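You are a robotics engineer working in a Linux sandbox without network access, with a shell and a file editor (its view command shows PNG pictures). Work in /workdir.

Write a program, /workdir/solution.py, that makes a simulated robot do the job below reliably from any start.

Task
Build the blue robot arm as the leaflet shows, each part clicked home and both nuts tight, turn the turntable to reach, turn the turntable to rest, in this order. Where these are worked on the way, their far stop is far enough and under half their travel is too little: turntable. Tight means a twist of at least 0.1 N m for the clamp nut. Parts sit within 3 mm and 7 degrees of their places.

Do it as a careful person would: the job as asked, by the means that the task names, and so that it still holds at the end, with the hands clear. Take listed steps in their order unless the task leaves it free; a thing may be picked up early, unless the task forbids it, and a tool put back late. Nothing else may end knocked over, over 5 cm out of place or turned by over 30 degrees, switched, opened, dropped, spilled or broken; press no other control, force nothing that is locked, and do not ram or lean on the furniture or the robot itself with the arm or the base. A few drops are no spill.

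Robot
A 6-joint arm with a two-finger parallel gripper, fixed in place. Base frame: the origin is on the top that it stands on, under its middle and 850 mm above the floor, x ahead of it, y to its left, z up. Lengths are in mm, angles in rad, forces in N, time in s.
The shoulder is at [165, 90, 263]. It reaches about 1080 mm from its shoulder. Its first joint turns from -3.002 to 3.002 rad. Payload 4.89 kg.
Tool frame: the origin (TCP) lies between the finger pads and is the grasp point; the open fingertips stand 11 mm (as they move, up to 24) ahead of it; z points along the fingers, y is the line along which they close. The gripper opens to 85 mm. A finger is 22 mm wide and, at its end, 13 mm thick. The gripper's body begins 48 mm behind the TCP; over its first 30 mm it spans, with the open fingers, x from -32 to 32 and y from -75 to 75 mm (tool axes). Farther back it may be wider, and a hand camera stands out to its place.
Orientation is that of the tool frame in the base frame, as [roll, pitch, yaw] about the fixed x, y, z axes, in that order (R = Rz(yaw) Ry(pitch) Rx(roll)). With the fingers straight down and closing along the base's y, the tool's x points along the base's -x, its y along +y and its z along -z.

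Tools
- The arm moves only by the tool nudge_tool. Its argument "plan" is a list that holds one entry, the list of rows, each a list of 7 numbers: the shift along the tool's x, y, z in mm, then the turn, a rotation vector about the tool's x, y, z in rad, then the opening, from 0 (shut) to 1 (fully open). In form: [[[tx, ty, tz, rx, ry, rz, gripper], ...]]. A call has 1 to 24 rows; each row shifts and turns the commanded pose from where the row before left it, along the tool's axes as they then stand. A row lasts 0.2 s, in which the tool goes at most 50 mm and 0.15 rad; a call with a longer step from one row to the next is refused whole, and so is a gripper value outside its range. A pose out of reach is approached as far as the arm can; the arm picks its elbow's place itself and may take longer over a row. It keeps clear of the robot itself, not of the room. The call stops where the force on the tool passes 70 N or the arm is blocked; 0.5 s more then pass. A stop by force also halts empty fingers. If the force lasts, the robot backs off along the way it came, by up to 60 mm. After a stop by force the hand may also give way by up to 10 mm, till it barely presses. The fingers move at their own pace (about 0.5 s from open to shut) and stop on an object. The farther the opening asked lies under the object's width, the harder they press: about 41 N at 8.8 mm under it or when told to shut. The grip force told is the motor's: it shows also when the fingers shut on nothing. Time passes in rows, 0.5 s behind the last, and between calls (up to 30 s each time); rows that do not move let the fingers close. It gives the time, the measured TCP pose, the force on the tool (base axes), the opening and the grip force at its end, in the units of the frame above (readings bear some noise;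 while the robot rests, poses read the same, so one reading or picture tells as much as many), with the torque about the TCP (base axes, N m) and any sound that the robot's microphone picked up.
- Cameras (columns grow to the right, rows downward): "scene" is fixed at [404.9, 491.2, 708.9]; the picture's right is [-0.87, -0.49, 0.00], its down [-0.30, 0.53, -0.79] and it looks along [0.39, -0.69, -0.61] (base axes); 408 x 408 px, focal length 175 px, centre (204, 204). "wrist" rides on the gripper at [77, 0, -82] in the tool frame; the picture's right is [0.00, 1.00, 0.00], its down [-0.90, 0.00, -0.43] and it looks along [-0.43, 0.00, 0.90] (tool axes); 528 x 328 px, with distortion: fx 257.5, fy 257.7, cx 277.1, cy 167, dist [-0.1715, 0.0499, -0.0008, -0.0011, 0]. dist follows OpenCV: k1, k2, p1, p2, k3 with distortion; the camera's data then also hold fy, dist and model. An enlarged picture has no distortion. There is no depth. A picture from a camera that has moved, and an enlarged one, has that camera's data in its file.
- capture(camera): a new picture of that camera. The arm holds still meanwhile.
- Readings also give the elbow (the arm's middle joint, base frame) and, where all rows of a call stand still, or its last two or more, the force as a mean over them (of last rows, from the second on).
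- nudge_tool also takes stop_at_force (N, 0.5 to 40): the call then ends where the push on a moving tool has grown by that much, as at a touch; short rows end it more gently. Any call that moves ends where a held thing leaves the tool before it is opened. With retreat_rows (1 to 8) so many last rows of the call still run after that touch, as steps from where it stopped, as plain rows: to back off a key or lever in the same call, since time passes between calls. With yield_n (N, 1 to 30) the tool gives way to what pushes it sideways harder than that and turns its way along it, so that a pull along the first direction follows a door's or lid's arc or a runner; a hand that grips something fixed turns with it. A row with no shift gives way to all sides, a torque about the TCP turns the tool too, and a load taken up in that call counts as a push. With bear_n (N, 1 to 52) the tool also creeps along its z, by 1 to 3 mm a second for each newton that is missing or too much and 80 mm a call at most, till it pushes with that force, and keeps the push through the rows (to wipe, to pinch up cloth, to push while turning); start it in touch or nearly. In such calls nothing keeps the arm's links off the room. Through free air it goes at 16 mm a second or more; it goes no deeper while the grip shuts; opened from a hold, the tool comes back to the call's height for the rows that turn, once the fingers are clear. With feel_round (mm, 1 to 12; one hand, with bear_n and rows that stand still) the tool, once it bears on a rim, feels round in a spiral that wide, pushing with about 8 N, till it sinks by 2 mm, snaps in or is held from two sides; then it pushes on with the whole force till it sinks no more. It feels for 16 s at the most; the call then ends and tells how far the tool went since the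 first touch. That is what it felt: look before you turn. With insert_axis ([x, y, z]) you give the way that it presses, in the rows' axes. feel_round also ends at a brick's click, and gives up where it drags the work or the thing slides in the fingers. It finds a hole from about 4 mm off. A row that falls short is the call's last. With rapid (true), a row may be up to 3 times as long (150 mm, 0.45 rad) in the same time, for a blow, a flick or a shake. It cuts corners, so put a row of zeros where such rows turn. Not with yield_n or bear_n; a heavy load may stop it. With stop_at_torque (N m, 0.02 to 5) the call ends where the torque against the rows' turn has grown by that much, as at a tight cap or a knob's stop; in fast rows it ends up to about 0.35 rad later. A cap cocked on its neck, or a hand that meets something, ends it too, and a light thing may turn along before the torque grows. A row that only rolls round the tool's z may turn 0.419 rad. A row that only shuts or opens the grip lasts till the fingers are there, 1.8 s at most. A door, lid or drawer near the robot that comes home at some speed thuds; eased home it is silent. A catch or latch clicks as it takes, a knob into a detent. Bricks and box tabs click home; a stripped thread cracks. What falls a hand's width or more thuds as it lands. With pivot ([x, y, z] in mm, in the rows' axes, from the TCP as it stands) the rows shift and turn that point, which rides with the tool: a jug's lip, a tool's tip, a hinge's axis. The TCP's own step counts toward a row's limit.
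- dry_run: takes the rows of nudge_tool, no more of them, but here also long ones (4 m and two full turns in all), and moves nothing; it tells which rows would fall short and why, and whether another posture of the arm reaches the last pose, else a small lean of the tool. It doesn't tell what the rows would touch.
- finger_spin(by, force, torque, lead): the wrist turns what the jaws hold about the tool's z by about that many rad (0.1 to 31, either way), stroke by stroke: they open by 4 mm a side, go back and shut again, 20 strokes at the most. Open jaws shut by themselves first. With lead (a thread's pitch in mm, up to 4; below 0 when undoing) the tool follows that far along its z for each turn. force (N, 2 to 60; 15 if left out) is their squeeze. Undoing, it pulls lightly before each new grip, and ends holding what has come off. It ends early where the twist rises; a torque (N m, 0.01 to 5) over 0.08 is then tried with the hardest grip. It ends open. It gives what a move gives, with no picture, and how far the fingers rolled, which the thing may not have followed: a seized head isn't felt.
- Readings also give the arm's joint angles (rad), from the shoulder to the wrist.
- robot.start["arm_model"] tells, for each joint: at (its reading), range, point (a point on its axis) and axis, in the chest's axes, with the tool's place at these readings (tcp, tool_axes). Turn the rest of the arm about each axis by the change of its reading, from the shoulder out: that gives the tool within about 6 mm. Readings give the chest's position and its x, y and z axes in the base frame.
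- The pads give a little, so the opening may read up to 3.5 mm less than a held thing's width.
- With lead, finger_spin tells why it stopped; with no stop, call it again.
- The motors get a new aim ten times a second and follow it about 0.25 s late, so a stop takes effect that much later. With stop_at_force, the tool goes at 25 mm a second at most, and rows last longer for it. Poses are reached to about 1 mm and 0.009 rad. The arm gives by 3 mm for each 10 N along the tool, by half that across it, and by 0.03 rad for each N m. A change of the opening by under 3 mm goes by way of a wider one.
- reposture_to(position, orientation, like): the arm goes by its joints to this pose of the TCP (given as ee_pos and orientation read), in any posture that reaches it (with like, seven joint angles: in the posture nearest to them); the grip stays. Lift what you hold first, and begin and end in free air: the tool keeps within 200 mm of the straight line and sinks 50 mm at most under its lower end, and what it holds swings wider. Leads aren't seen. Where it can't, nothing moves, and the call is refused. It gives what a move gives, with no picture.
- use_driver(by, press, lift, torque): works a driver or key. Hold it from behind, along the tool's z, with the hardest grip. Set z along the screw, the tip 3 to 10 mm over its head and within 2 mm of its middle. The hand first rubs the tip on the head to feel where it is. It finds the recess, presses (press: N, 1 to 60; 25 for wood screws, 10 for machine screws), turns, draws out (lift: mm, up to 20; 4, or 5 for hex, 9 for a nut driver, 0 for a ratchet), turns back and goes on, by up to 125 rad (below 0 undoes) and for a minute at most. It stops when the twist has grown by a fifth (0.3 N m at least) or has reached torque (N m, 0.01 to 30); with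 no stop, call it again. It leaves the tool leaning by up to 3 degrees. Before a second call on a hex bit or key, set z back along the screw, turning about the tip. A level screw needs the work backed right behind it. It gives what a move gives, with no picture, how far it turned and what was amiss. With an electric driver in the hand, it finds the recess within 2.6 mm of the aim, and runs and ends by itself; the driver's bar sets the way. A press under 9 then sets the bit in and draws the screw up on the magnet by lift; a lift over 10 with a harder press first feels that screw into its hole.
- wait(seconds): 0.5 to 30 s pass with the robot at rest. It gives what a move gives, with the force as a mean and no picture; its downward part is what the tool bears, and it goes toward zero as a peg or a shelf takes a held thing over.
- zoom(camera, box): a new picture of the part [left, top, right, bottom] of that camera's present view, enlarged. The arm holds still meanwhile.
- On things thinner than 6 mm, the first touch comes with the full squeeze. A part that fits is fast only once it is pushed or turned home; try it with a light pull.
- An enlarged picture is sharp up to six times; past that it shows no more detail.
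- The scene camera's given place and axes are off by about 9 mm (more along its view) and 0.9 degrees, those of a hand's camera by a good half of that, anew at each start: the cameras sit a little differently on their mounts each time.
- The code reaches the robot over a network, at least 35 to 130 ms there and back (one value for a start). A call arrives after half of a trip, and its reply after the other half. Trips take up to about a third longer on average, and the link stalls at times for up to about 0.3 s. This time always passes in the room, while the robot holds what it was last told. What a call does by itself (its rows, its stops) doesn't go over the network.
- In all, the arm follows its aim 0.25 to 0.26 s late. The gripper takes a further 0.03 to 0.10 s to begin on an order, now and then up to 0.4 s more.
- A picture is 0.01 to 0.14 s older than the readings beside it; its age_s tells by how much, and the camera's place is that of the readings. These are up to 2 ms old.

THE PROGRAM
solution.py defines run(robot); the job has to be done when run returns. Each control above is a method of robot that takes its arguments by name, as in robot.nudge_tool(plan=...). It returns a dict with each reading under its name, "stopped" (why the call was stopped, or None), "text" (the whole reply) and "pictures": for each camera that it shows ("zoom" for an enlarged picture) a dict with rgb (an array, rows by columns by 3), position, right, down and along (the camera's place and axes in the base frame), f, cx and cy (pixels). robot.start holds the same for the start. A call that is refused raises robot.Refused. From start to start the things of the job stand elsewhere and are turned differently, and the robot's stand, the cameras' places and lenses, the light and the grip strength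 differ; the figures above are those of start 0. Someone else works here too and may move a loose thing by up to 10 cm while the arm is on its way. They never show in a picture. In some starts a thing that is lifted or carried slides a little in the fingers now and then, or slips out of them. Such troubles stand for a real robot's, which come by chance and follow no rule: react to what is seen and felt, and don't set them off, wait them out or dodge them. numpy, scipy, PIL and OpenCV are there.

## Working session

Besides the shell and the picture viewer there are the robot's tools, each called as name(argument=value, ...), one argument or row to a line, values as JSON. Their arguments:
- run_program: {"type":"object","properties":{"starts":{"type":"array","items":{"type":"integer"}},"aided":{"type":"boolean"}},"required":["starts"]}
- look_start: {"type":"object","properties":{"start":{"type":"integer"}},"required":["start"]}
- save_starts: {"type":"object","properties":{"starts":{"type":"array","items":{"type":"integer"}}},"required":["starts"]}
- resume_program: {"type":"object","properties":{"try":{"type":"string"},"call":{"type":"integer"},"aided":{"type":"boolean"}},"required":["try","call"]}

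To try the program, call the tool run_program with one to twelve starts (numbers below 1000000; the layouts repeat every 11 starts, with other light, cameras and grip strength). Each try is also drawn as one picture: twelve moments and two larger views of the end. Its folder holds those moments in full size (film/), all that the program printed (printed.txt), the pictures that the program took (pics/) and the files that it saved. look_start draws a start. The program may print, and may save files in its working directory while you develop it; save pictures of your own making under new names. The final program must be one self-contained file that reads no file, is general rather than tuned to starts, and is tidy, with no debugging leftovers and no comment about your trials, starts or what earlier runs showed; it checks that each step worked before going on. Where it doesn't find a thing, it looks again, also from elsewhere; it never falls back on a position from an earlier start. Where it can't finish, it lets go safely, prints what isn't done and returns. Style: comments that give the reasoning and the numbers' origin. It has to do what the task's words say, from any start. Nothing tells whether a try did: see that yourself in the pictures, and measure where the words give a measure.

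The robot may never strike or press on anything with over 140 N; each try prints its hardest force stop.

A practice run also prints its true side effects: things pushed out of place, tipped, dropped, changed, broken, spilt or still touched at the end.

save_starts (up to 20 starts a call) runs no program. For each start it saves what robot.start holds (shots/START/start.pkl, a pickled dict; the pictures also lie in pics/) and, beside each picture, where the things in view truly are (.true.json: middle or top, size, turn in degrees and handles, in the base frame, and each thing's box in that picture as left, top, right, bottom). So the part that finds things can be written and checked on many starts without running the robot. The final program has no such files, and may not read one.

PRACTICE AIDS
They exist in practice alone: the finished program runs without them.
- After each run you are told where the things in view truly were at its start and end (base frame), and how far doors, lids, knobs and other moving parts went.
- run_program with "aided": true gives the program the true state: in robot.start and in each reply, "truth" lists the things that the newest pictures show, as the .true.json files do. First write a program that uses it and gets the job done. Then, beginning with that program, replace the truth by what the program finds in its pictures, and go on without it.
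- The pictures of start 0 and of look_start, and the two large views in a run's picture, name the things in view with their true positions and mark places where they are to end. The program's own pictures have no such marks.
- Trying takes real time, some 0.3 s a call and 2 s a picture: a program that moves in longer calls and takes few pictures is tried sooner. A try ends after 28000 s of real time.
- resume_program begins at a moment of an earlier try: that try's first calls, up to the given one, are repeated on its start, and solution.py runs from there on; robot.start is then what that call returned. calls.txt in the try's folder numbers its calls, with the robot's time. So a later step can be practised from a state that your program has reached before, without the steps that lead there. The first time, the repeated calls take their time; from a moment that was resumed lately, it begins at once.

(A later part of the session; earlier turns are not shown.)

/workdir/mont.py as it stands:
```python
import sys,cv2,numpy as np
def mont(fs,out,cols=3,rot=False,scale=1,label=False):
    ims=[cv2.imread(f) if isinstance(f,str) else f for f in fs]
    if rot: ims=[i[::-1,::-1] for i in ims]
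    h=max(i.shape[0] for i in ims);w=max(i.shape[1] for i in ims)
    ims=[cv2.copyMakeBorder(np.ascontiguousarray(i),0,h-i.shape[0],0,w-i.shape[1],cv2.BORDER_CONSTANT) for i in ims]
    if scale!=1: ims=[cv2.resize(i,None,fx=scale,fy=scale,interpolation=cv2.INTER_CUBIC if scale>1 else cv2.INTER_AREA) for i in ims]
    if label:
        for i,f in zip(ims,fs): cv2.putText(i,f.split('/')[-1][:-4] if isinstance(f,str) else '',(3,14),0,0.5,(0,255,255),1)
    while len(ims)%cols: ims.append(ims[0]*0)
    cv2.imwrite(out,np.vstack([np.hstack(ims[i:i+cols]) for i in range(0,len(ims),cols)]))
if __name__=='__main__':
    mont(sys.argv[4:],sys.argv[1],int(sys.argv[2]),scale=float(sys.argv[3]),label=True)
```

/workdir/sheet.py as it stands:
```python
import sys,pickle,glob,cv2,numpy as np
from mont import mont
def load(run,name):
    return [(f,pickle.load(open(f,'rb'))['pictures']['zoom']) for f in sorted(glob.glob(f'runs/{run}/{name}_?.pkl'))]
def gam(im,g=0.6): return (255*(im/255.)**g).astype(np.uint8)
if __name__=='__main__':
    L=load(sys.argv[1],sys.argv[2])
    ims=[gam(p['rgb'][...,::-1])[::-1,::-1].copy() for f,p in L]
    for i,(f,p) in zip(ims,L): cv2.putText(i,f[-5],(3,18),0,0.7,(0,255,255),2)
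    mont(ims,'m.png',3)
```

View /workdir/m1.png

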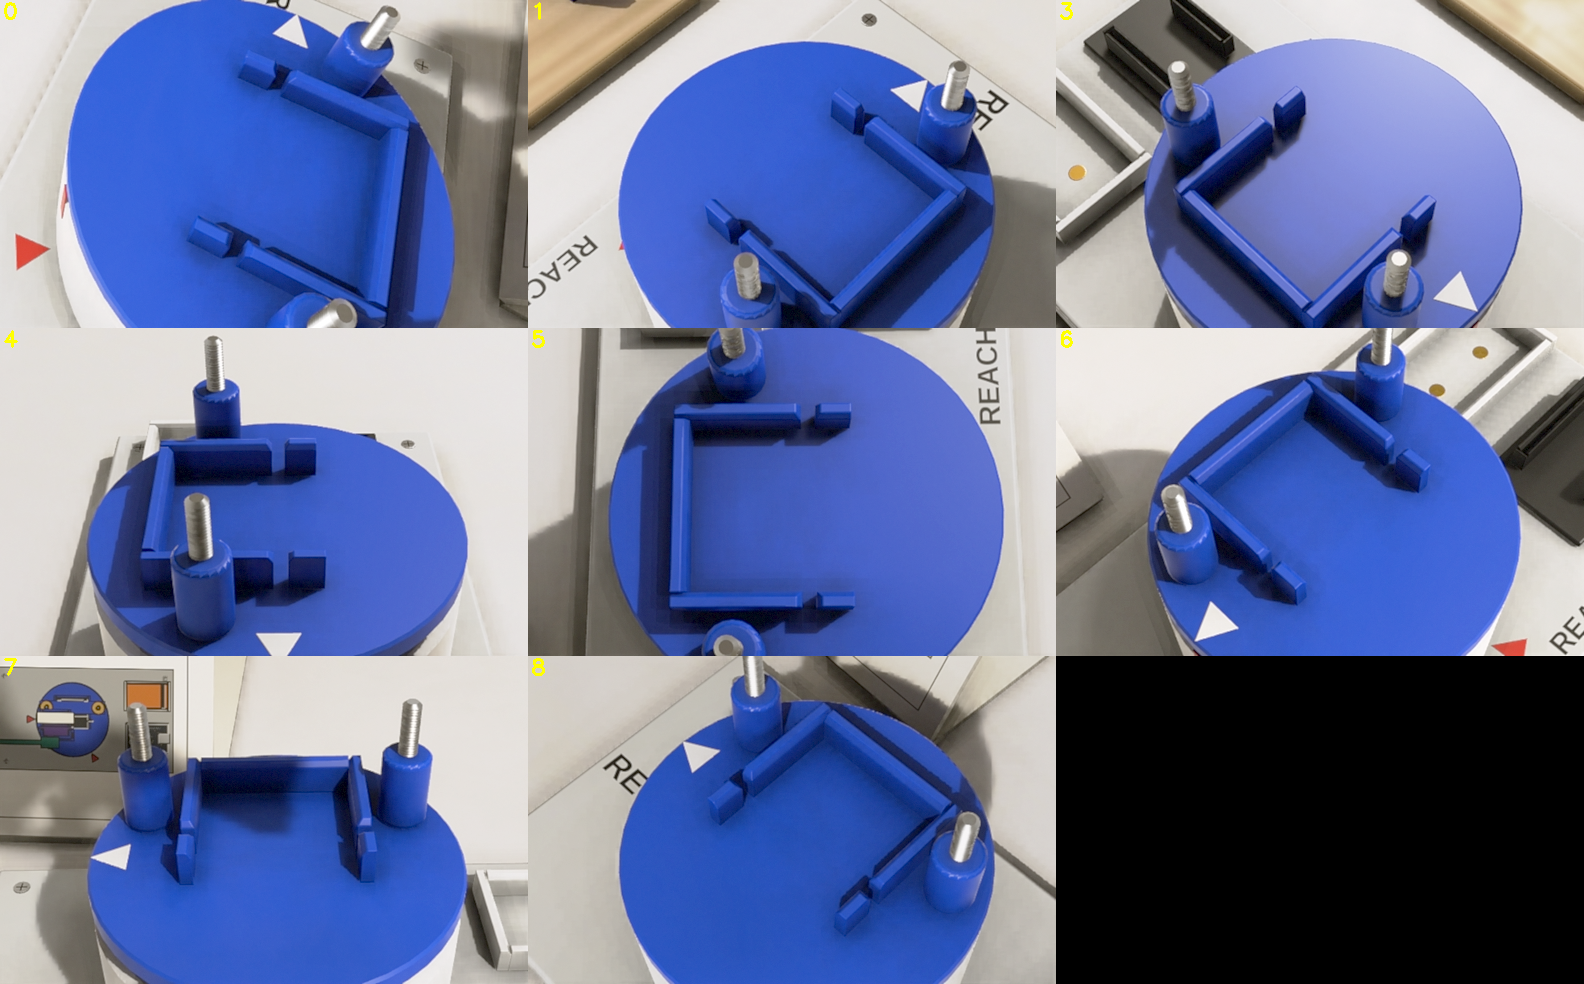

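View /workdir/m2.png

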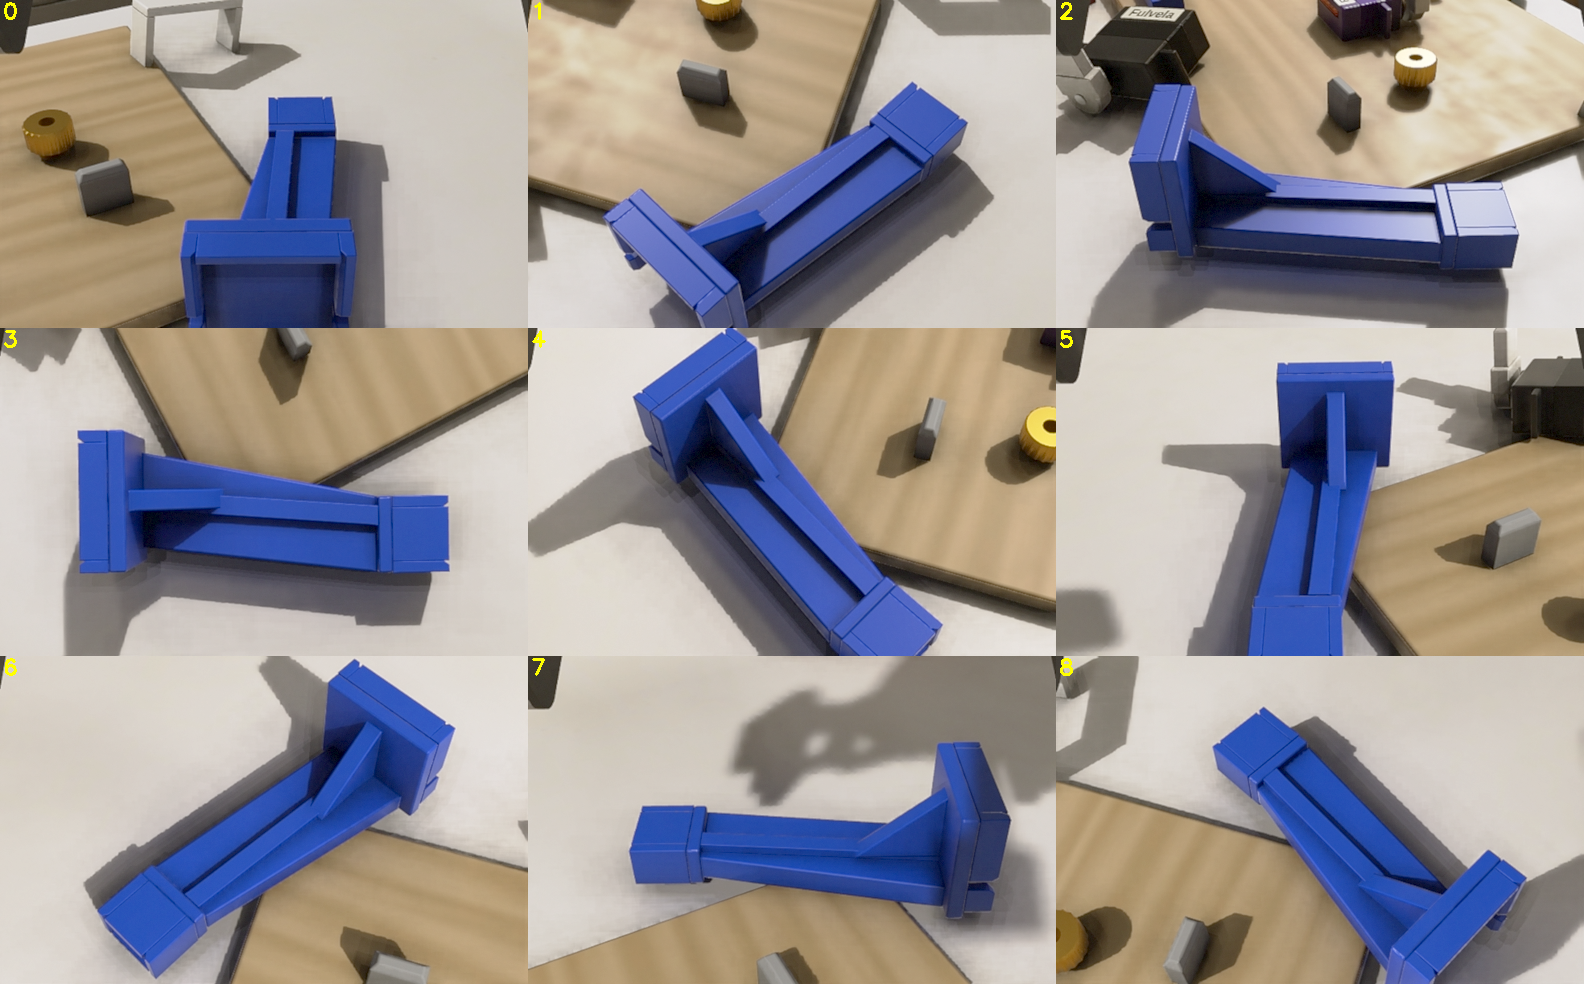

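View /workdir/m3.png

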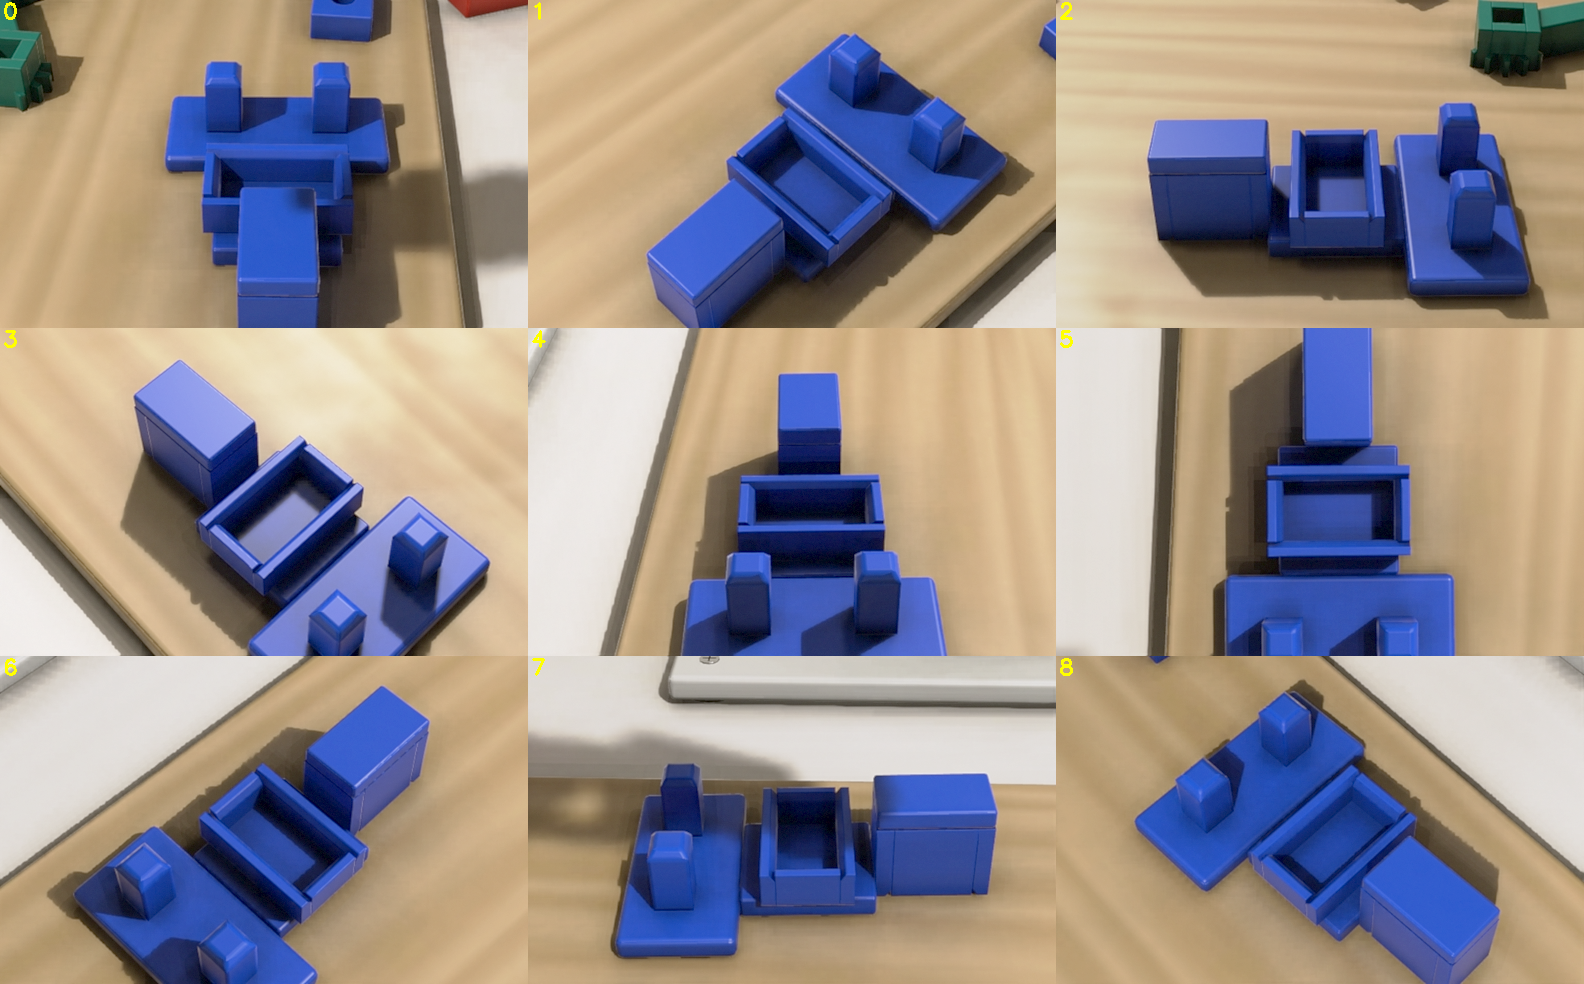

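```bash
cd /workdir; cat > sh2.py <<'E'
import sys
from sheet import *
ims=[]
for spec in sys.argv[2:]:
    n,idx=spec.split(':')
    for f,p in load('006_start0',n):
        if f[-5] in idx:
            i=gam(p['rgb'][...,::-1])[::-1,::-1].copy(); cv2.putText(i,n+' '+f[-5],(3,18),0,0.6,(0,255,255),2); ims.append(i)
mont(ims,sys.argv[1],3)
E
python3 sh2.py m1.png elbow_servo601:024578 servo_clip467:0247 claw_servo707:024; python3 sh2.py m2.png forearm661:024578 claw_finger744:024578;  python3 sh2.py m3.png control_board996:234678 cs:345 bh:345
```

```text
(no output)
```

View /workdir/m1.png

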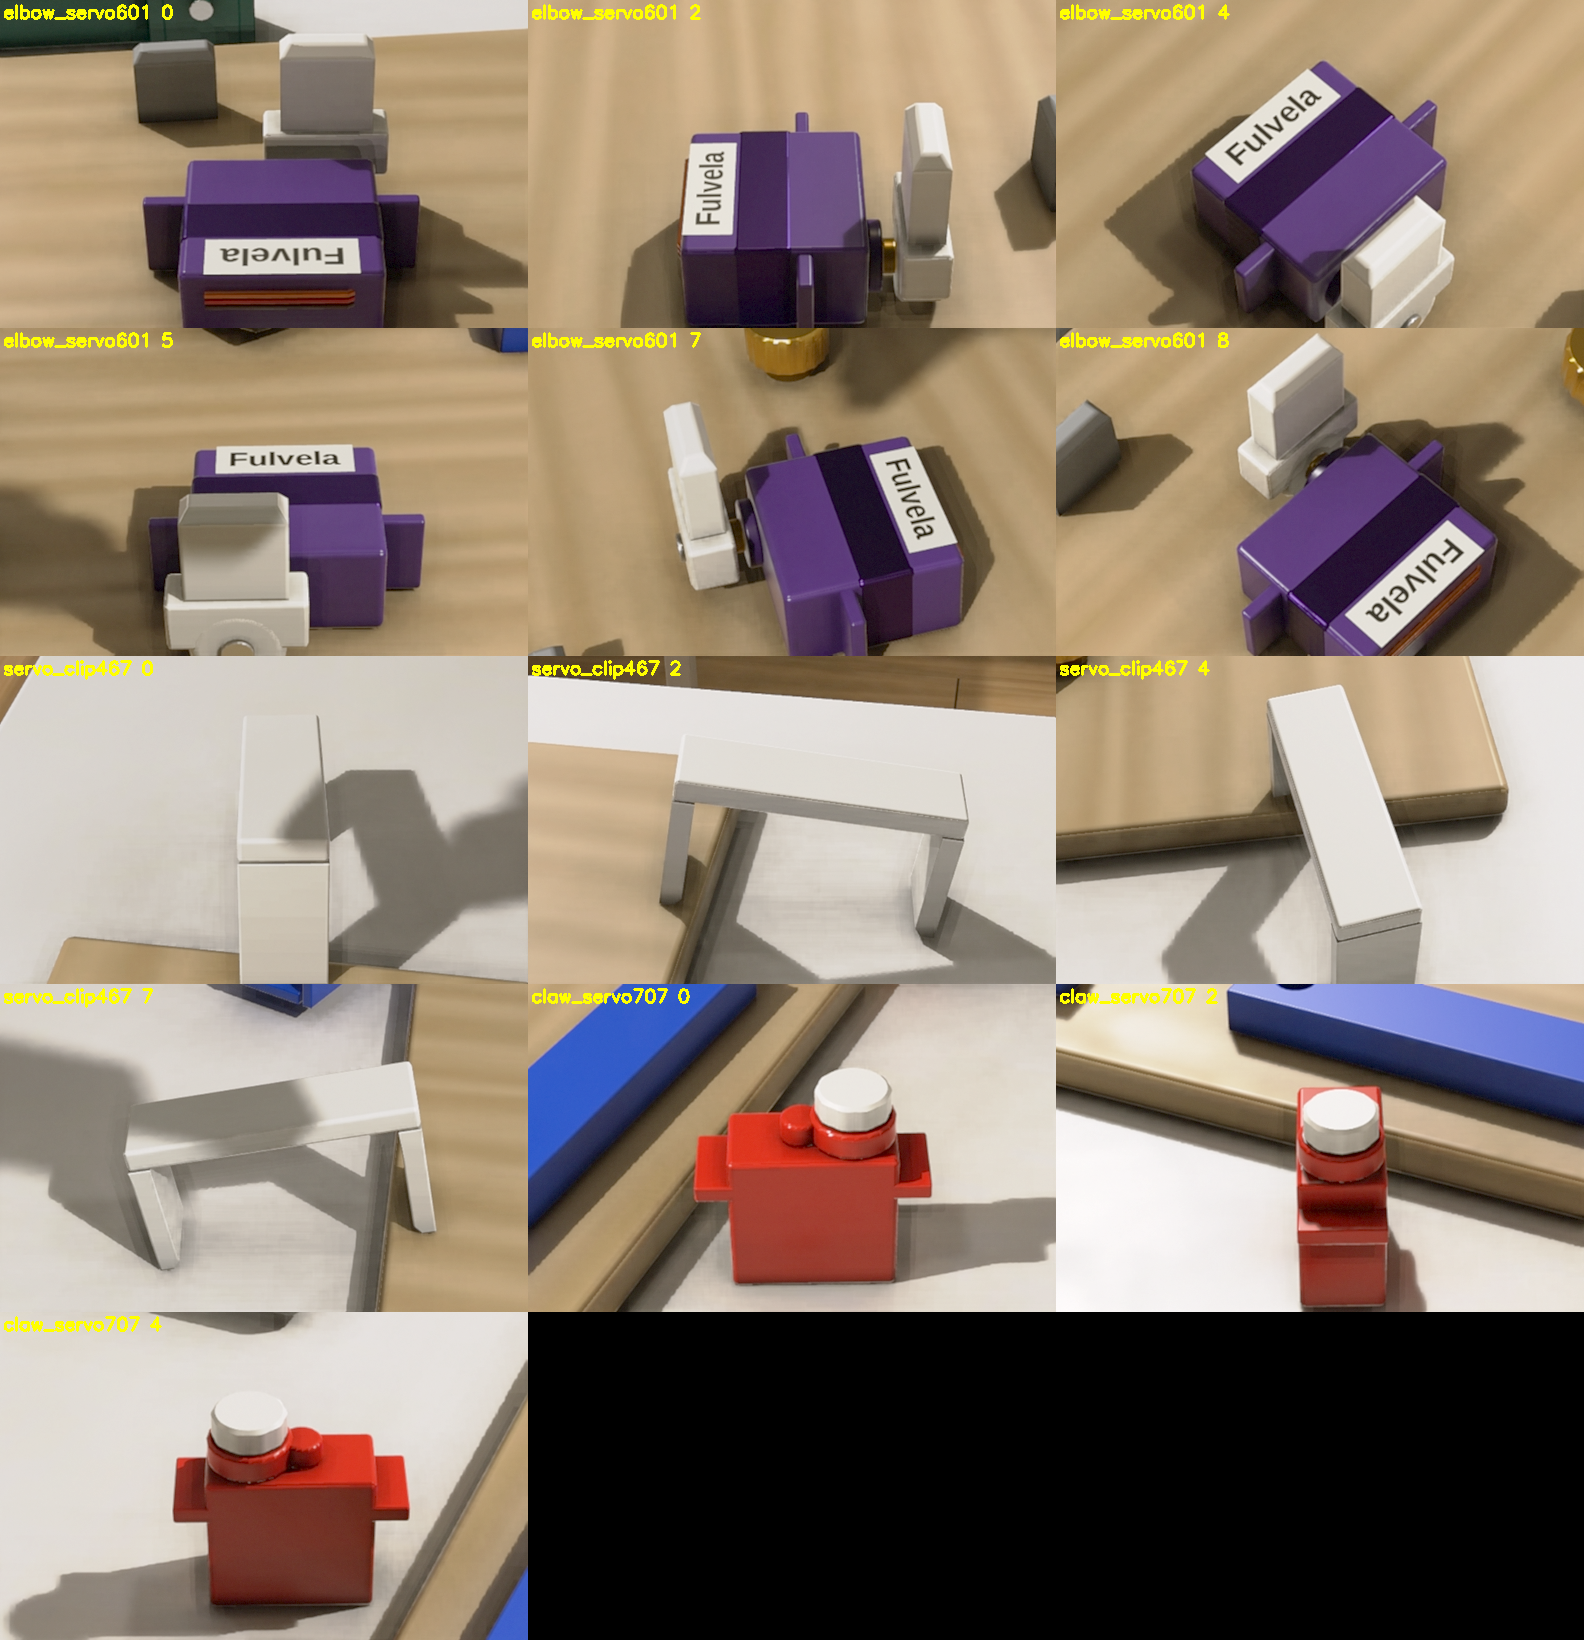

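View /workdir/m2.png

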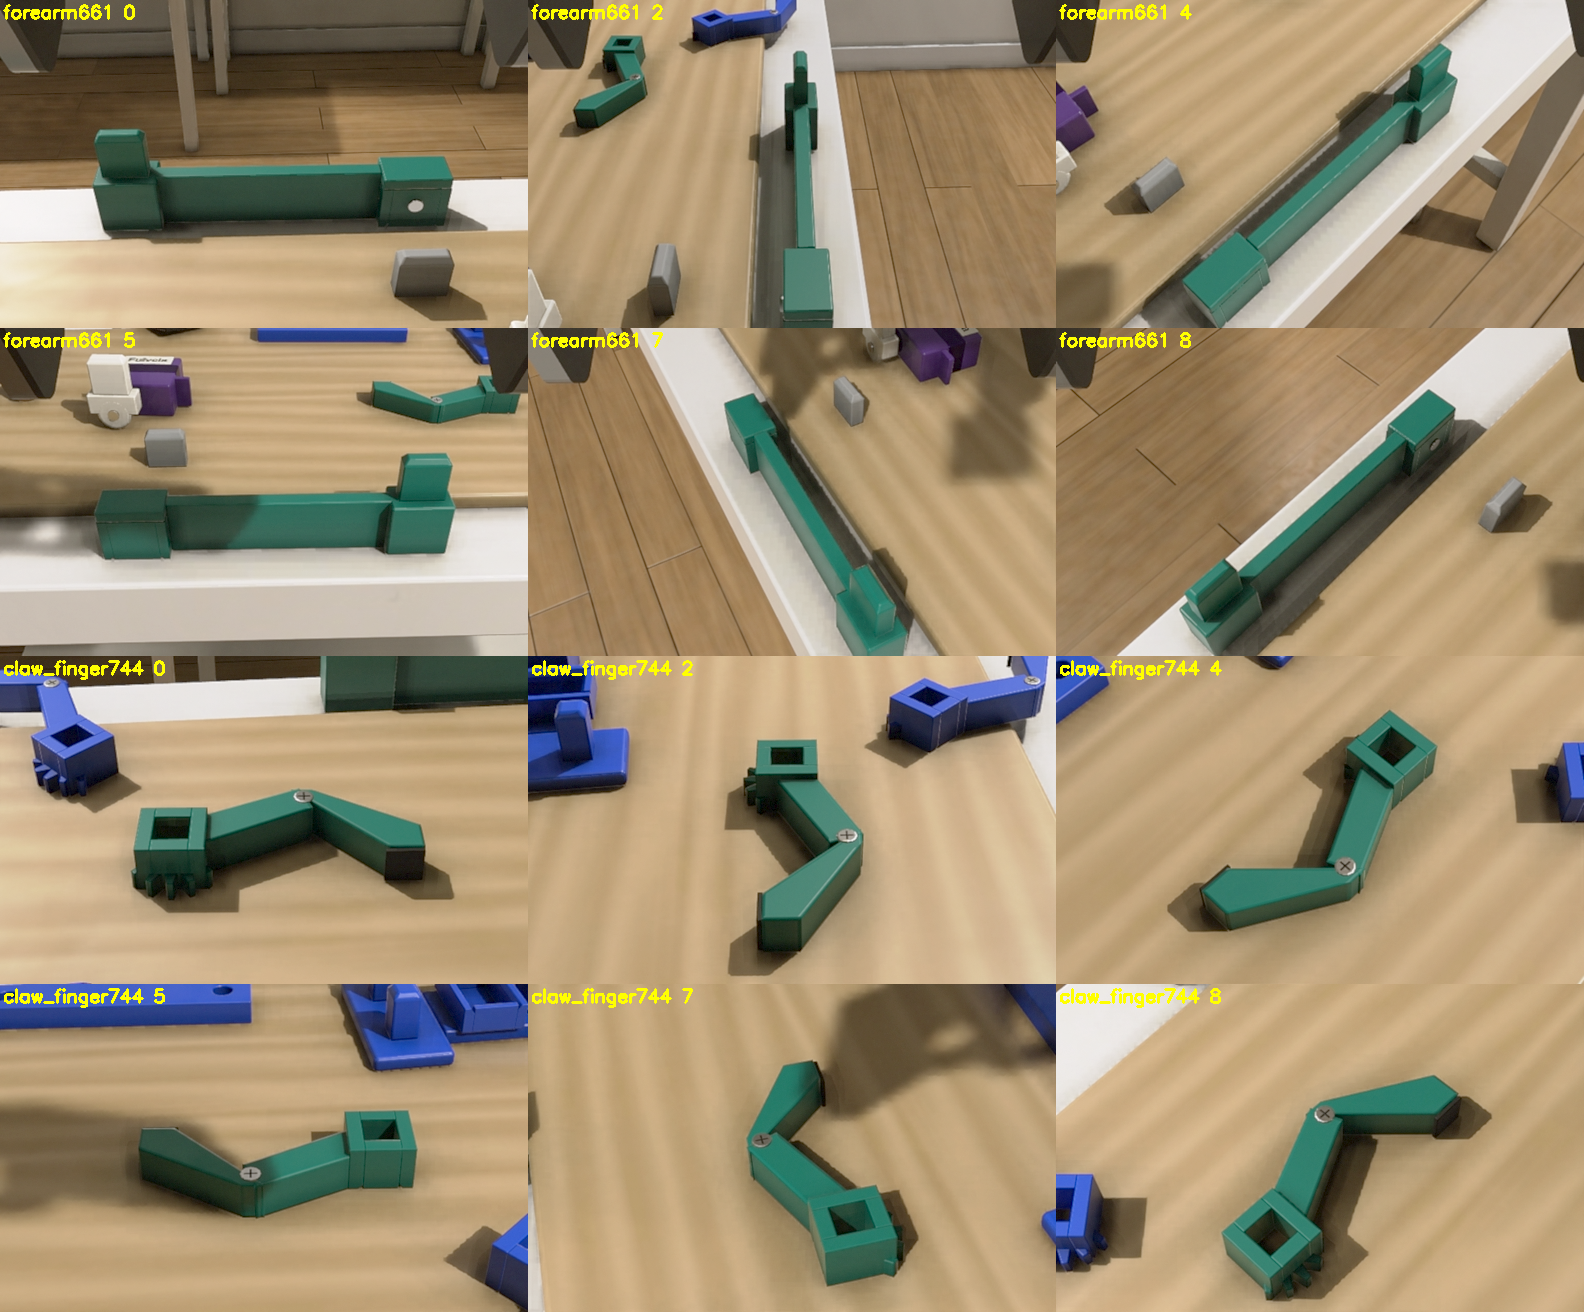

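View /workdir/m3.png

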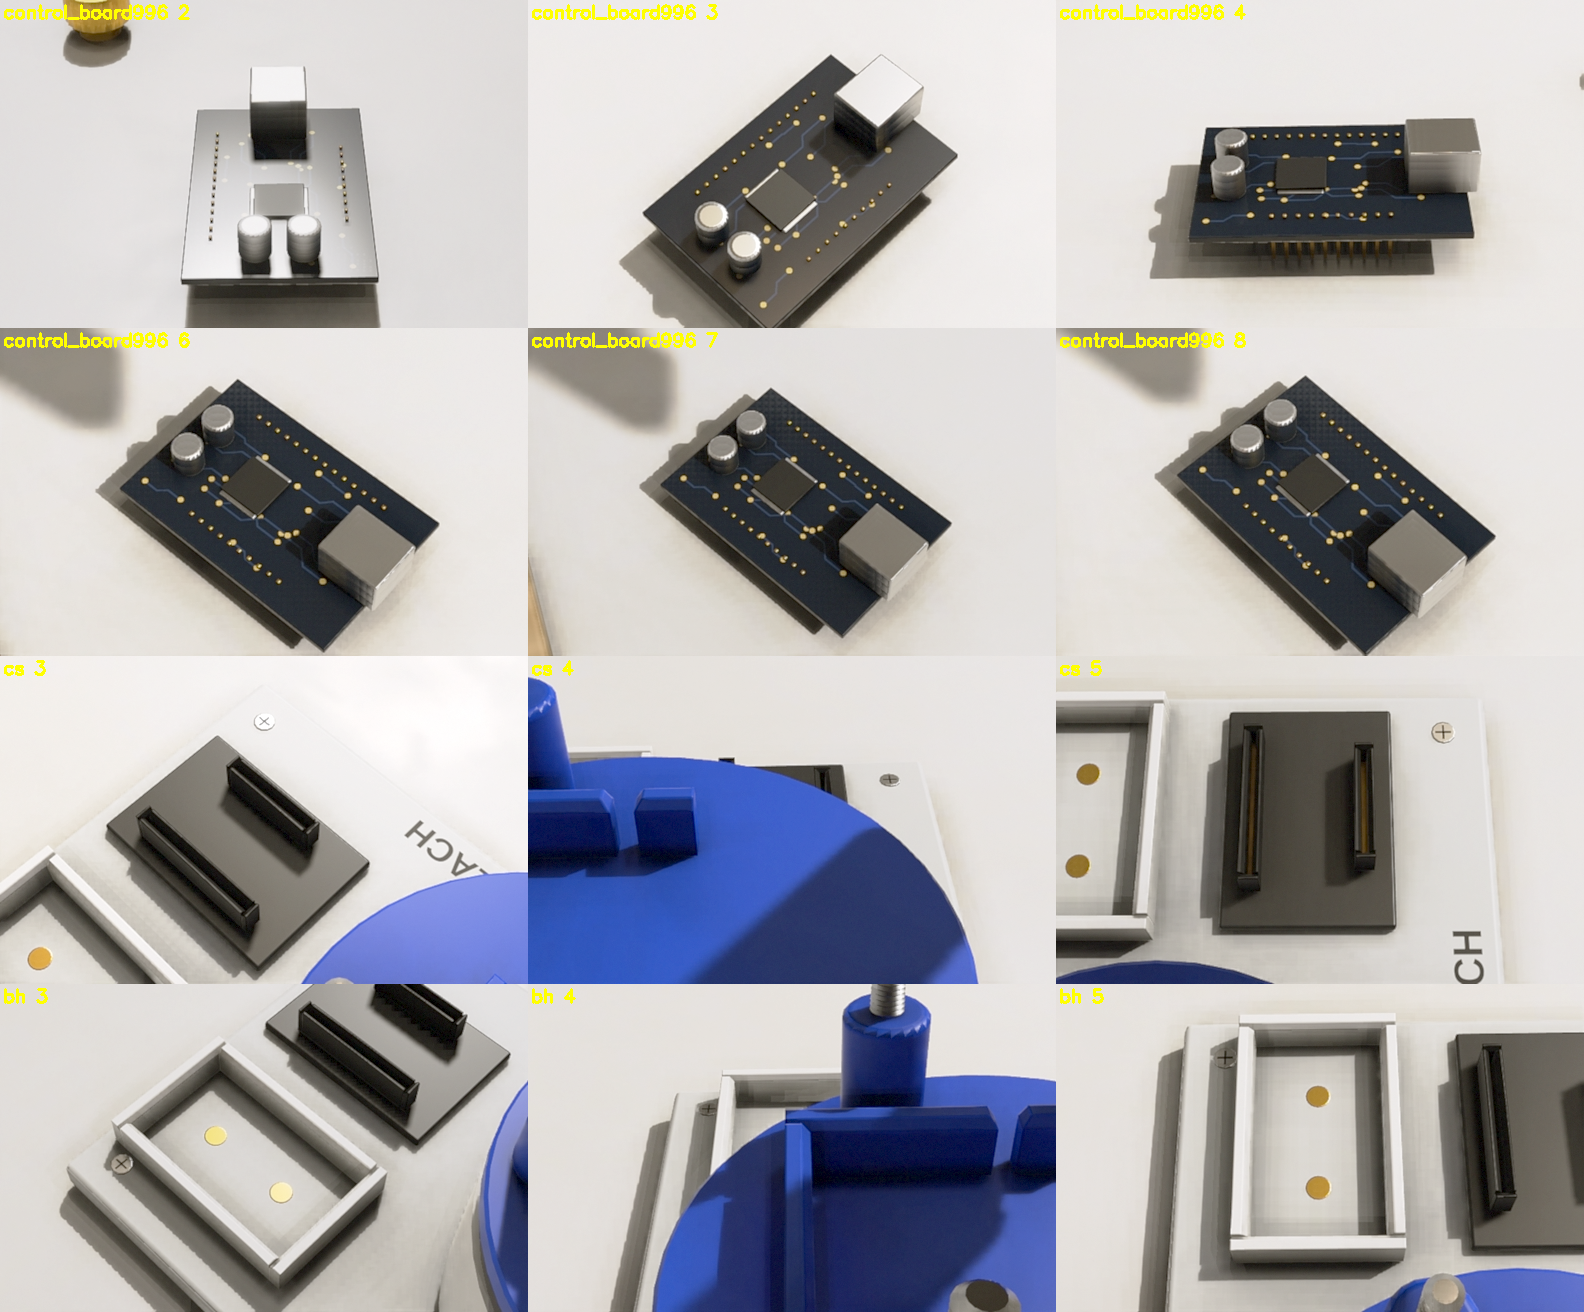

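```bash
cd /workdir; python3 sh2.py m1.png battery_pack919:1345 clamp_nut541:024 clamp_bar700:24
```

```text
(no output)
```

View /workdir/m1.png

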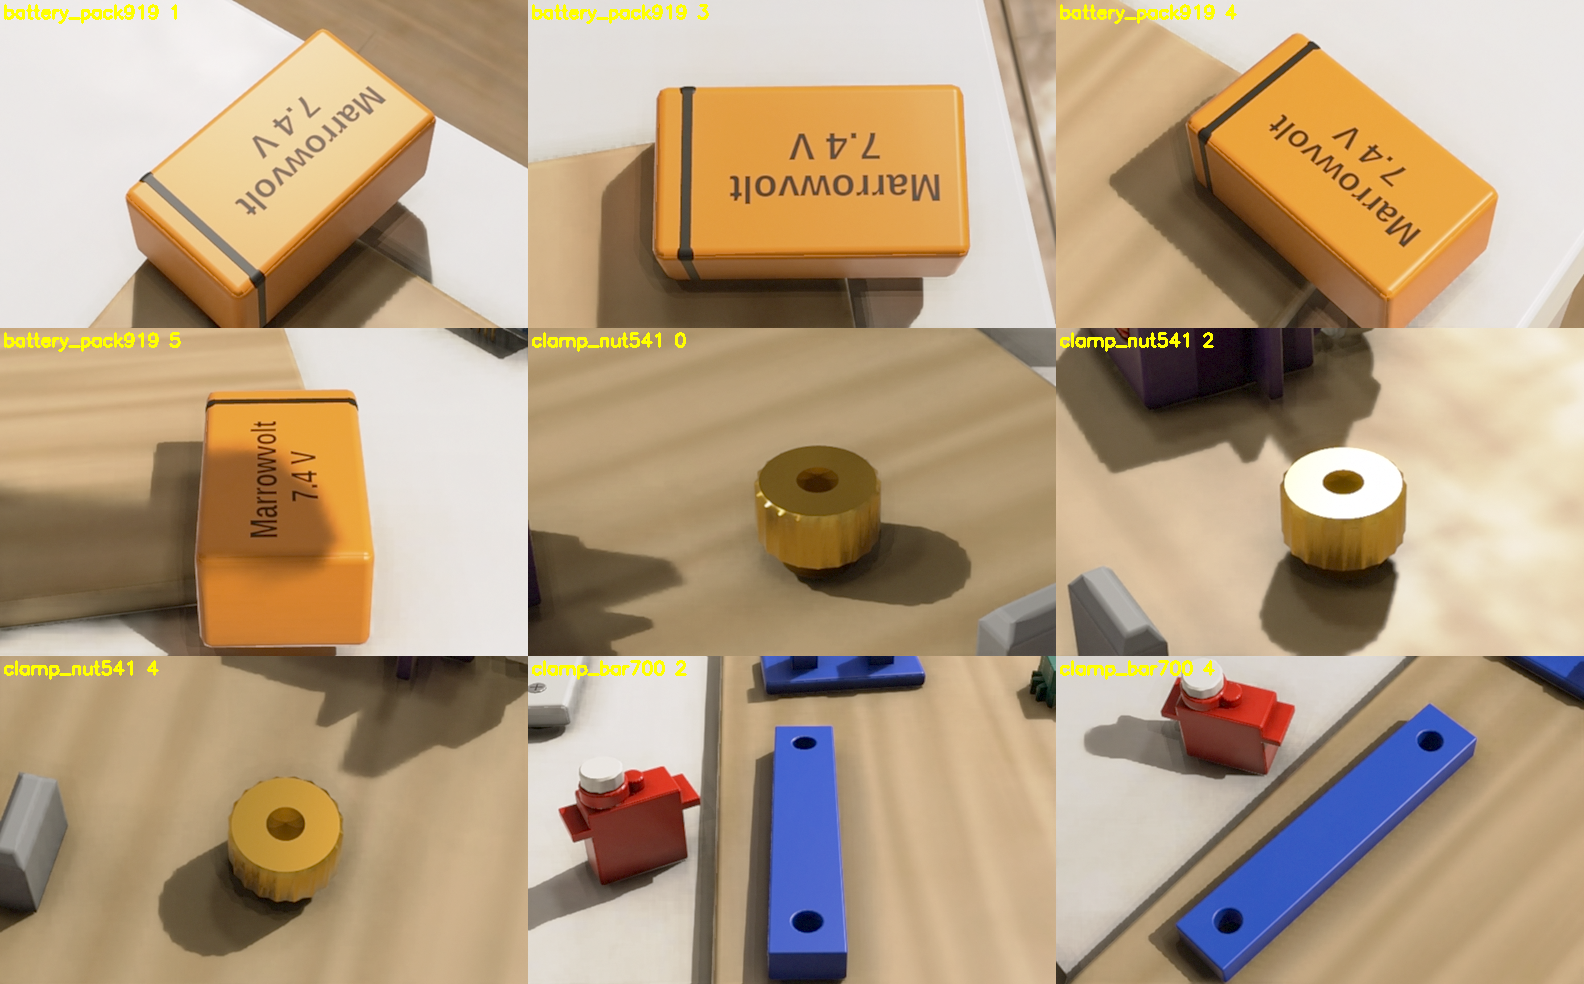

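```bash
cd /workdir; cat > calib0.py <<'E'
import pickle,glob,cv2,numpy as np,itertools
from scipy.spatial.transform import Rotation as Rot
from scipy.optimize import least_squares
from sheet import load,gam
sift=cv2.SIFT_create(contrastThreshold=0.02)
M=[]
for n in ['battery_pack919','control_board996','shoulder_servo604','elbow_servo601','claw_finger744','tt','cs']:
    L=[p for f,p in load('006_start0',n)]
    F=[sift.detectAndCompute(cv2.cvtColor(gam(p['rgb']),cv2.COLOR_RGB2GRAY),None) for p in L]
    for i,j in itertools.combinations(range(len(L)),2):
        if F[i][1] is None or F[j][1] is None: continue
        for a,b in cv2.BFMatcher().knnMatch(F[i][1],F[j][1],k=2):
            if a.distance<0.65*b.distance:
                row=[]
                for p,pt in((L[i],F[i][0][a.queryIdx].pt),(L[j],F[j][0][a.trainIdx].pt)):
                    C=np.column_stack([p['right'],p['down'],p['along']])
                    row.append(np.r_[p['position'],C.ravel(),(pt[0]-p['cx'])/p['f'],(pt[1]-p['cy'])/p['f'],1,1/p['f']])
                M.append(row)
M=np.array(M);print(M.shape)
def res(x):
    D=Rot.from_rotvec(x[3:6]).as_matrix();o=[];d=[]
    for k in(0,1):
        C=M[:,k,3:12].reshape(-1,3,3); v=M[:,k,12:15].copy()
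        if len(x)>6: v[:,:2]=v[:,:2]*(1+x[6])+x[7]*M[:,k,15:16]
        o.append(M[:,k,:3]+C@x[:3]); d.append(np.einsum('nij,nj->ni',C@D,v))
    n=np.cross(d[0],d[1]);n/=np.linalg.norm(n,axis=1)[:,None]
    return ((o[0]-o[1])*n).sum(1)
for N in(6,8):
    x=np.zeros(N)
    for s in(3,1,.3,.1): x=least_squares(res,x,loss='cauchy',f_scale=s,x_scale='jac').x
    r=res(x);print(x.round(4),np.median(abs(r)),(abs(r)<.3).mean())
E
python3 calib0.py
```

```text
(5488, 2, 16)
[ 5.3730e-01  2.7607e+00 -2.9891e+00 -2.1000e-03  1.1300e-02  7.8000e-03] 0.23958998902598821 0.5623177842565598
[ 3.5460e-01  3.4894e+00 -2.0196e+00 -1.3000e-03  1.5400e-02  7.7000e-03
  5.0000e-03 -3.8513e+00] 0.24642042197762193 0.5510204081632653
```

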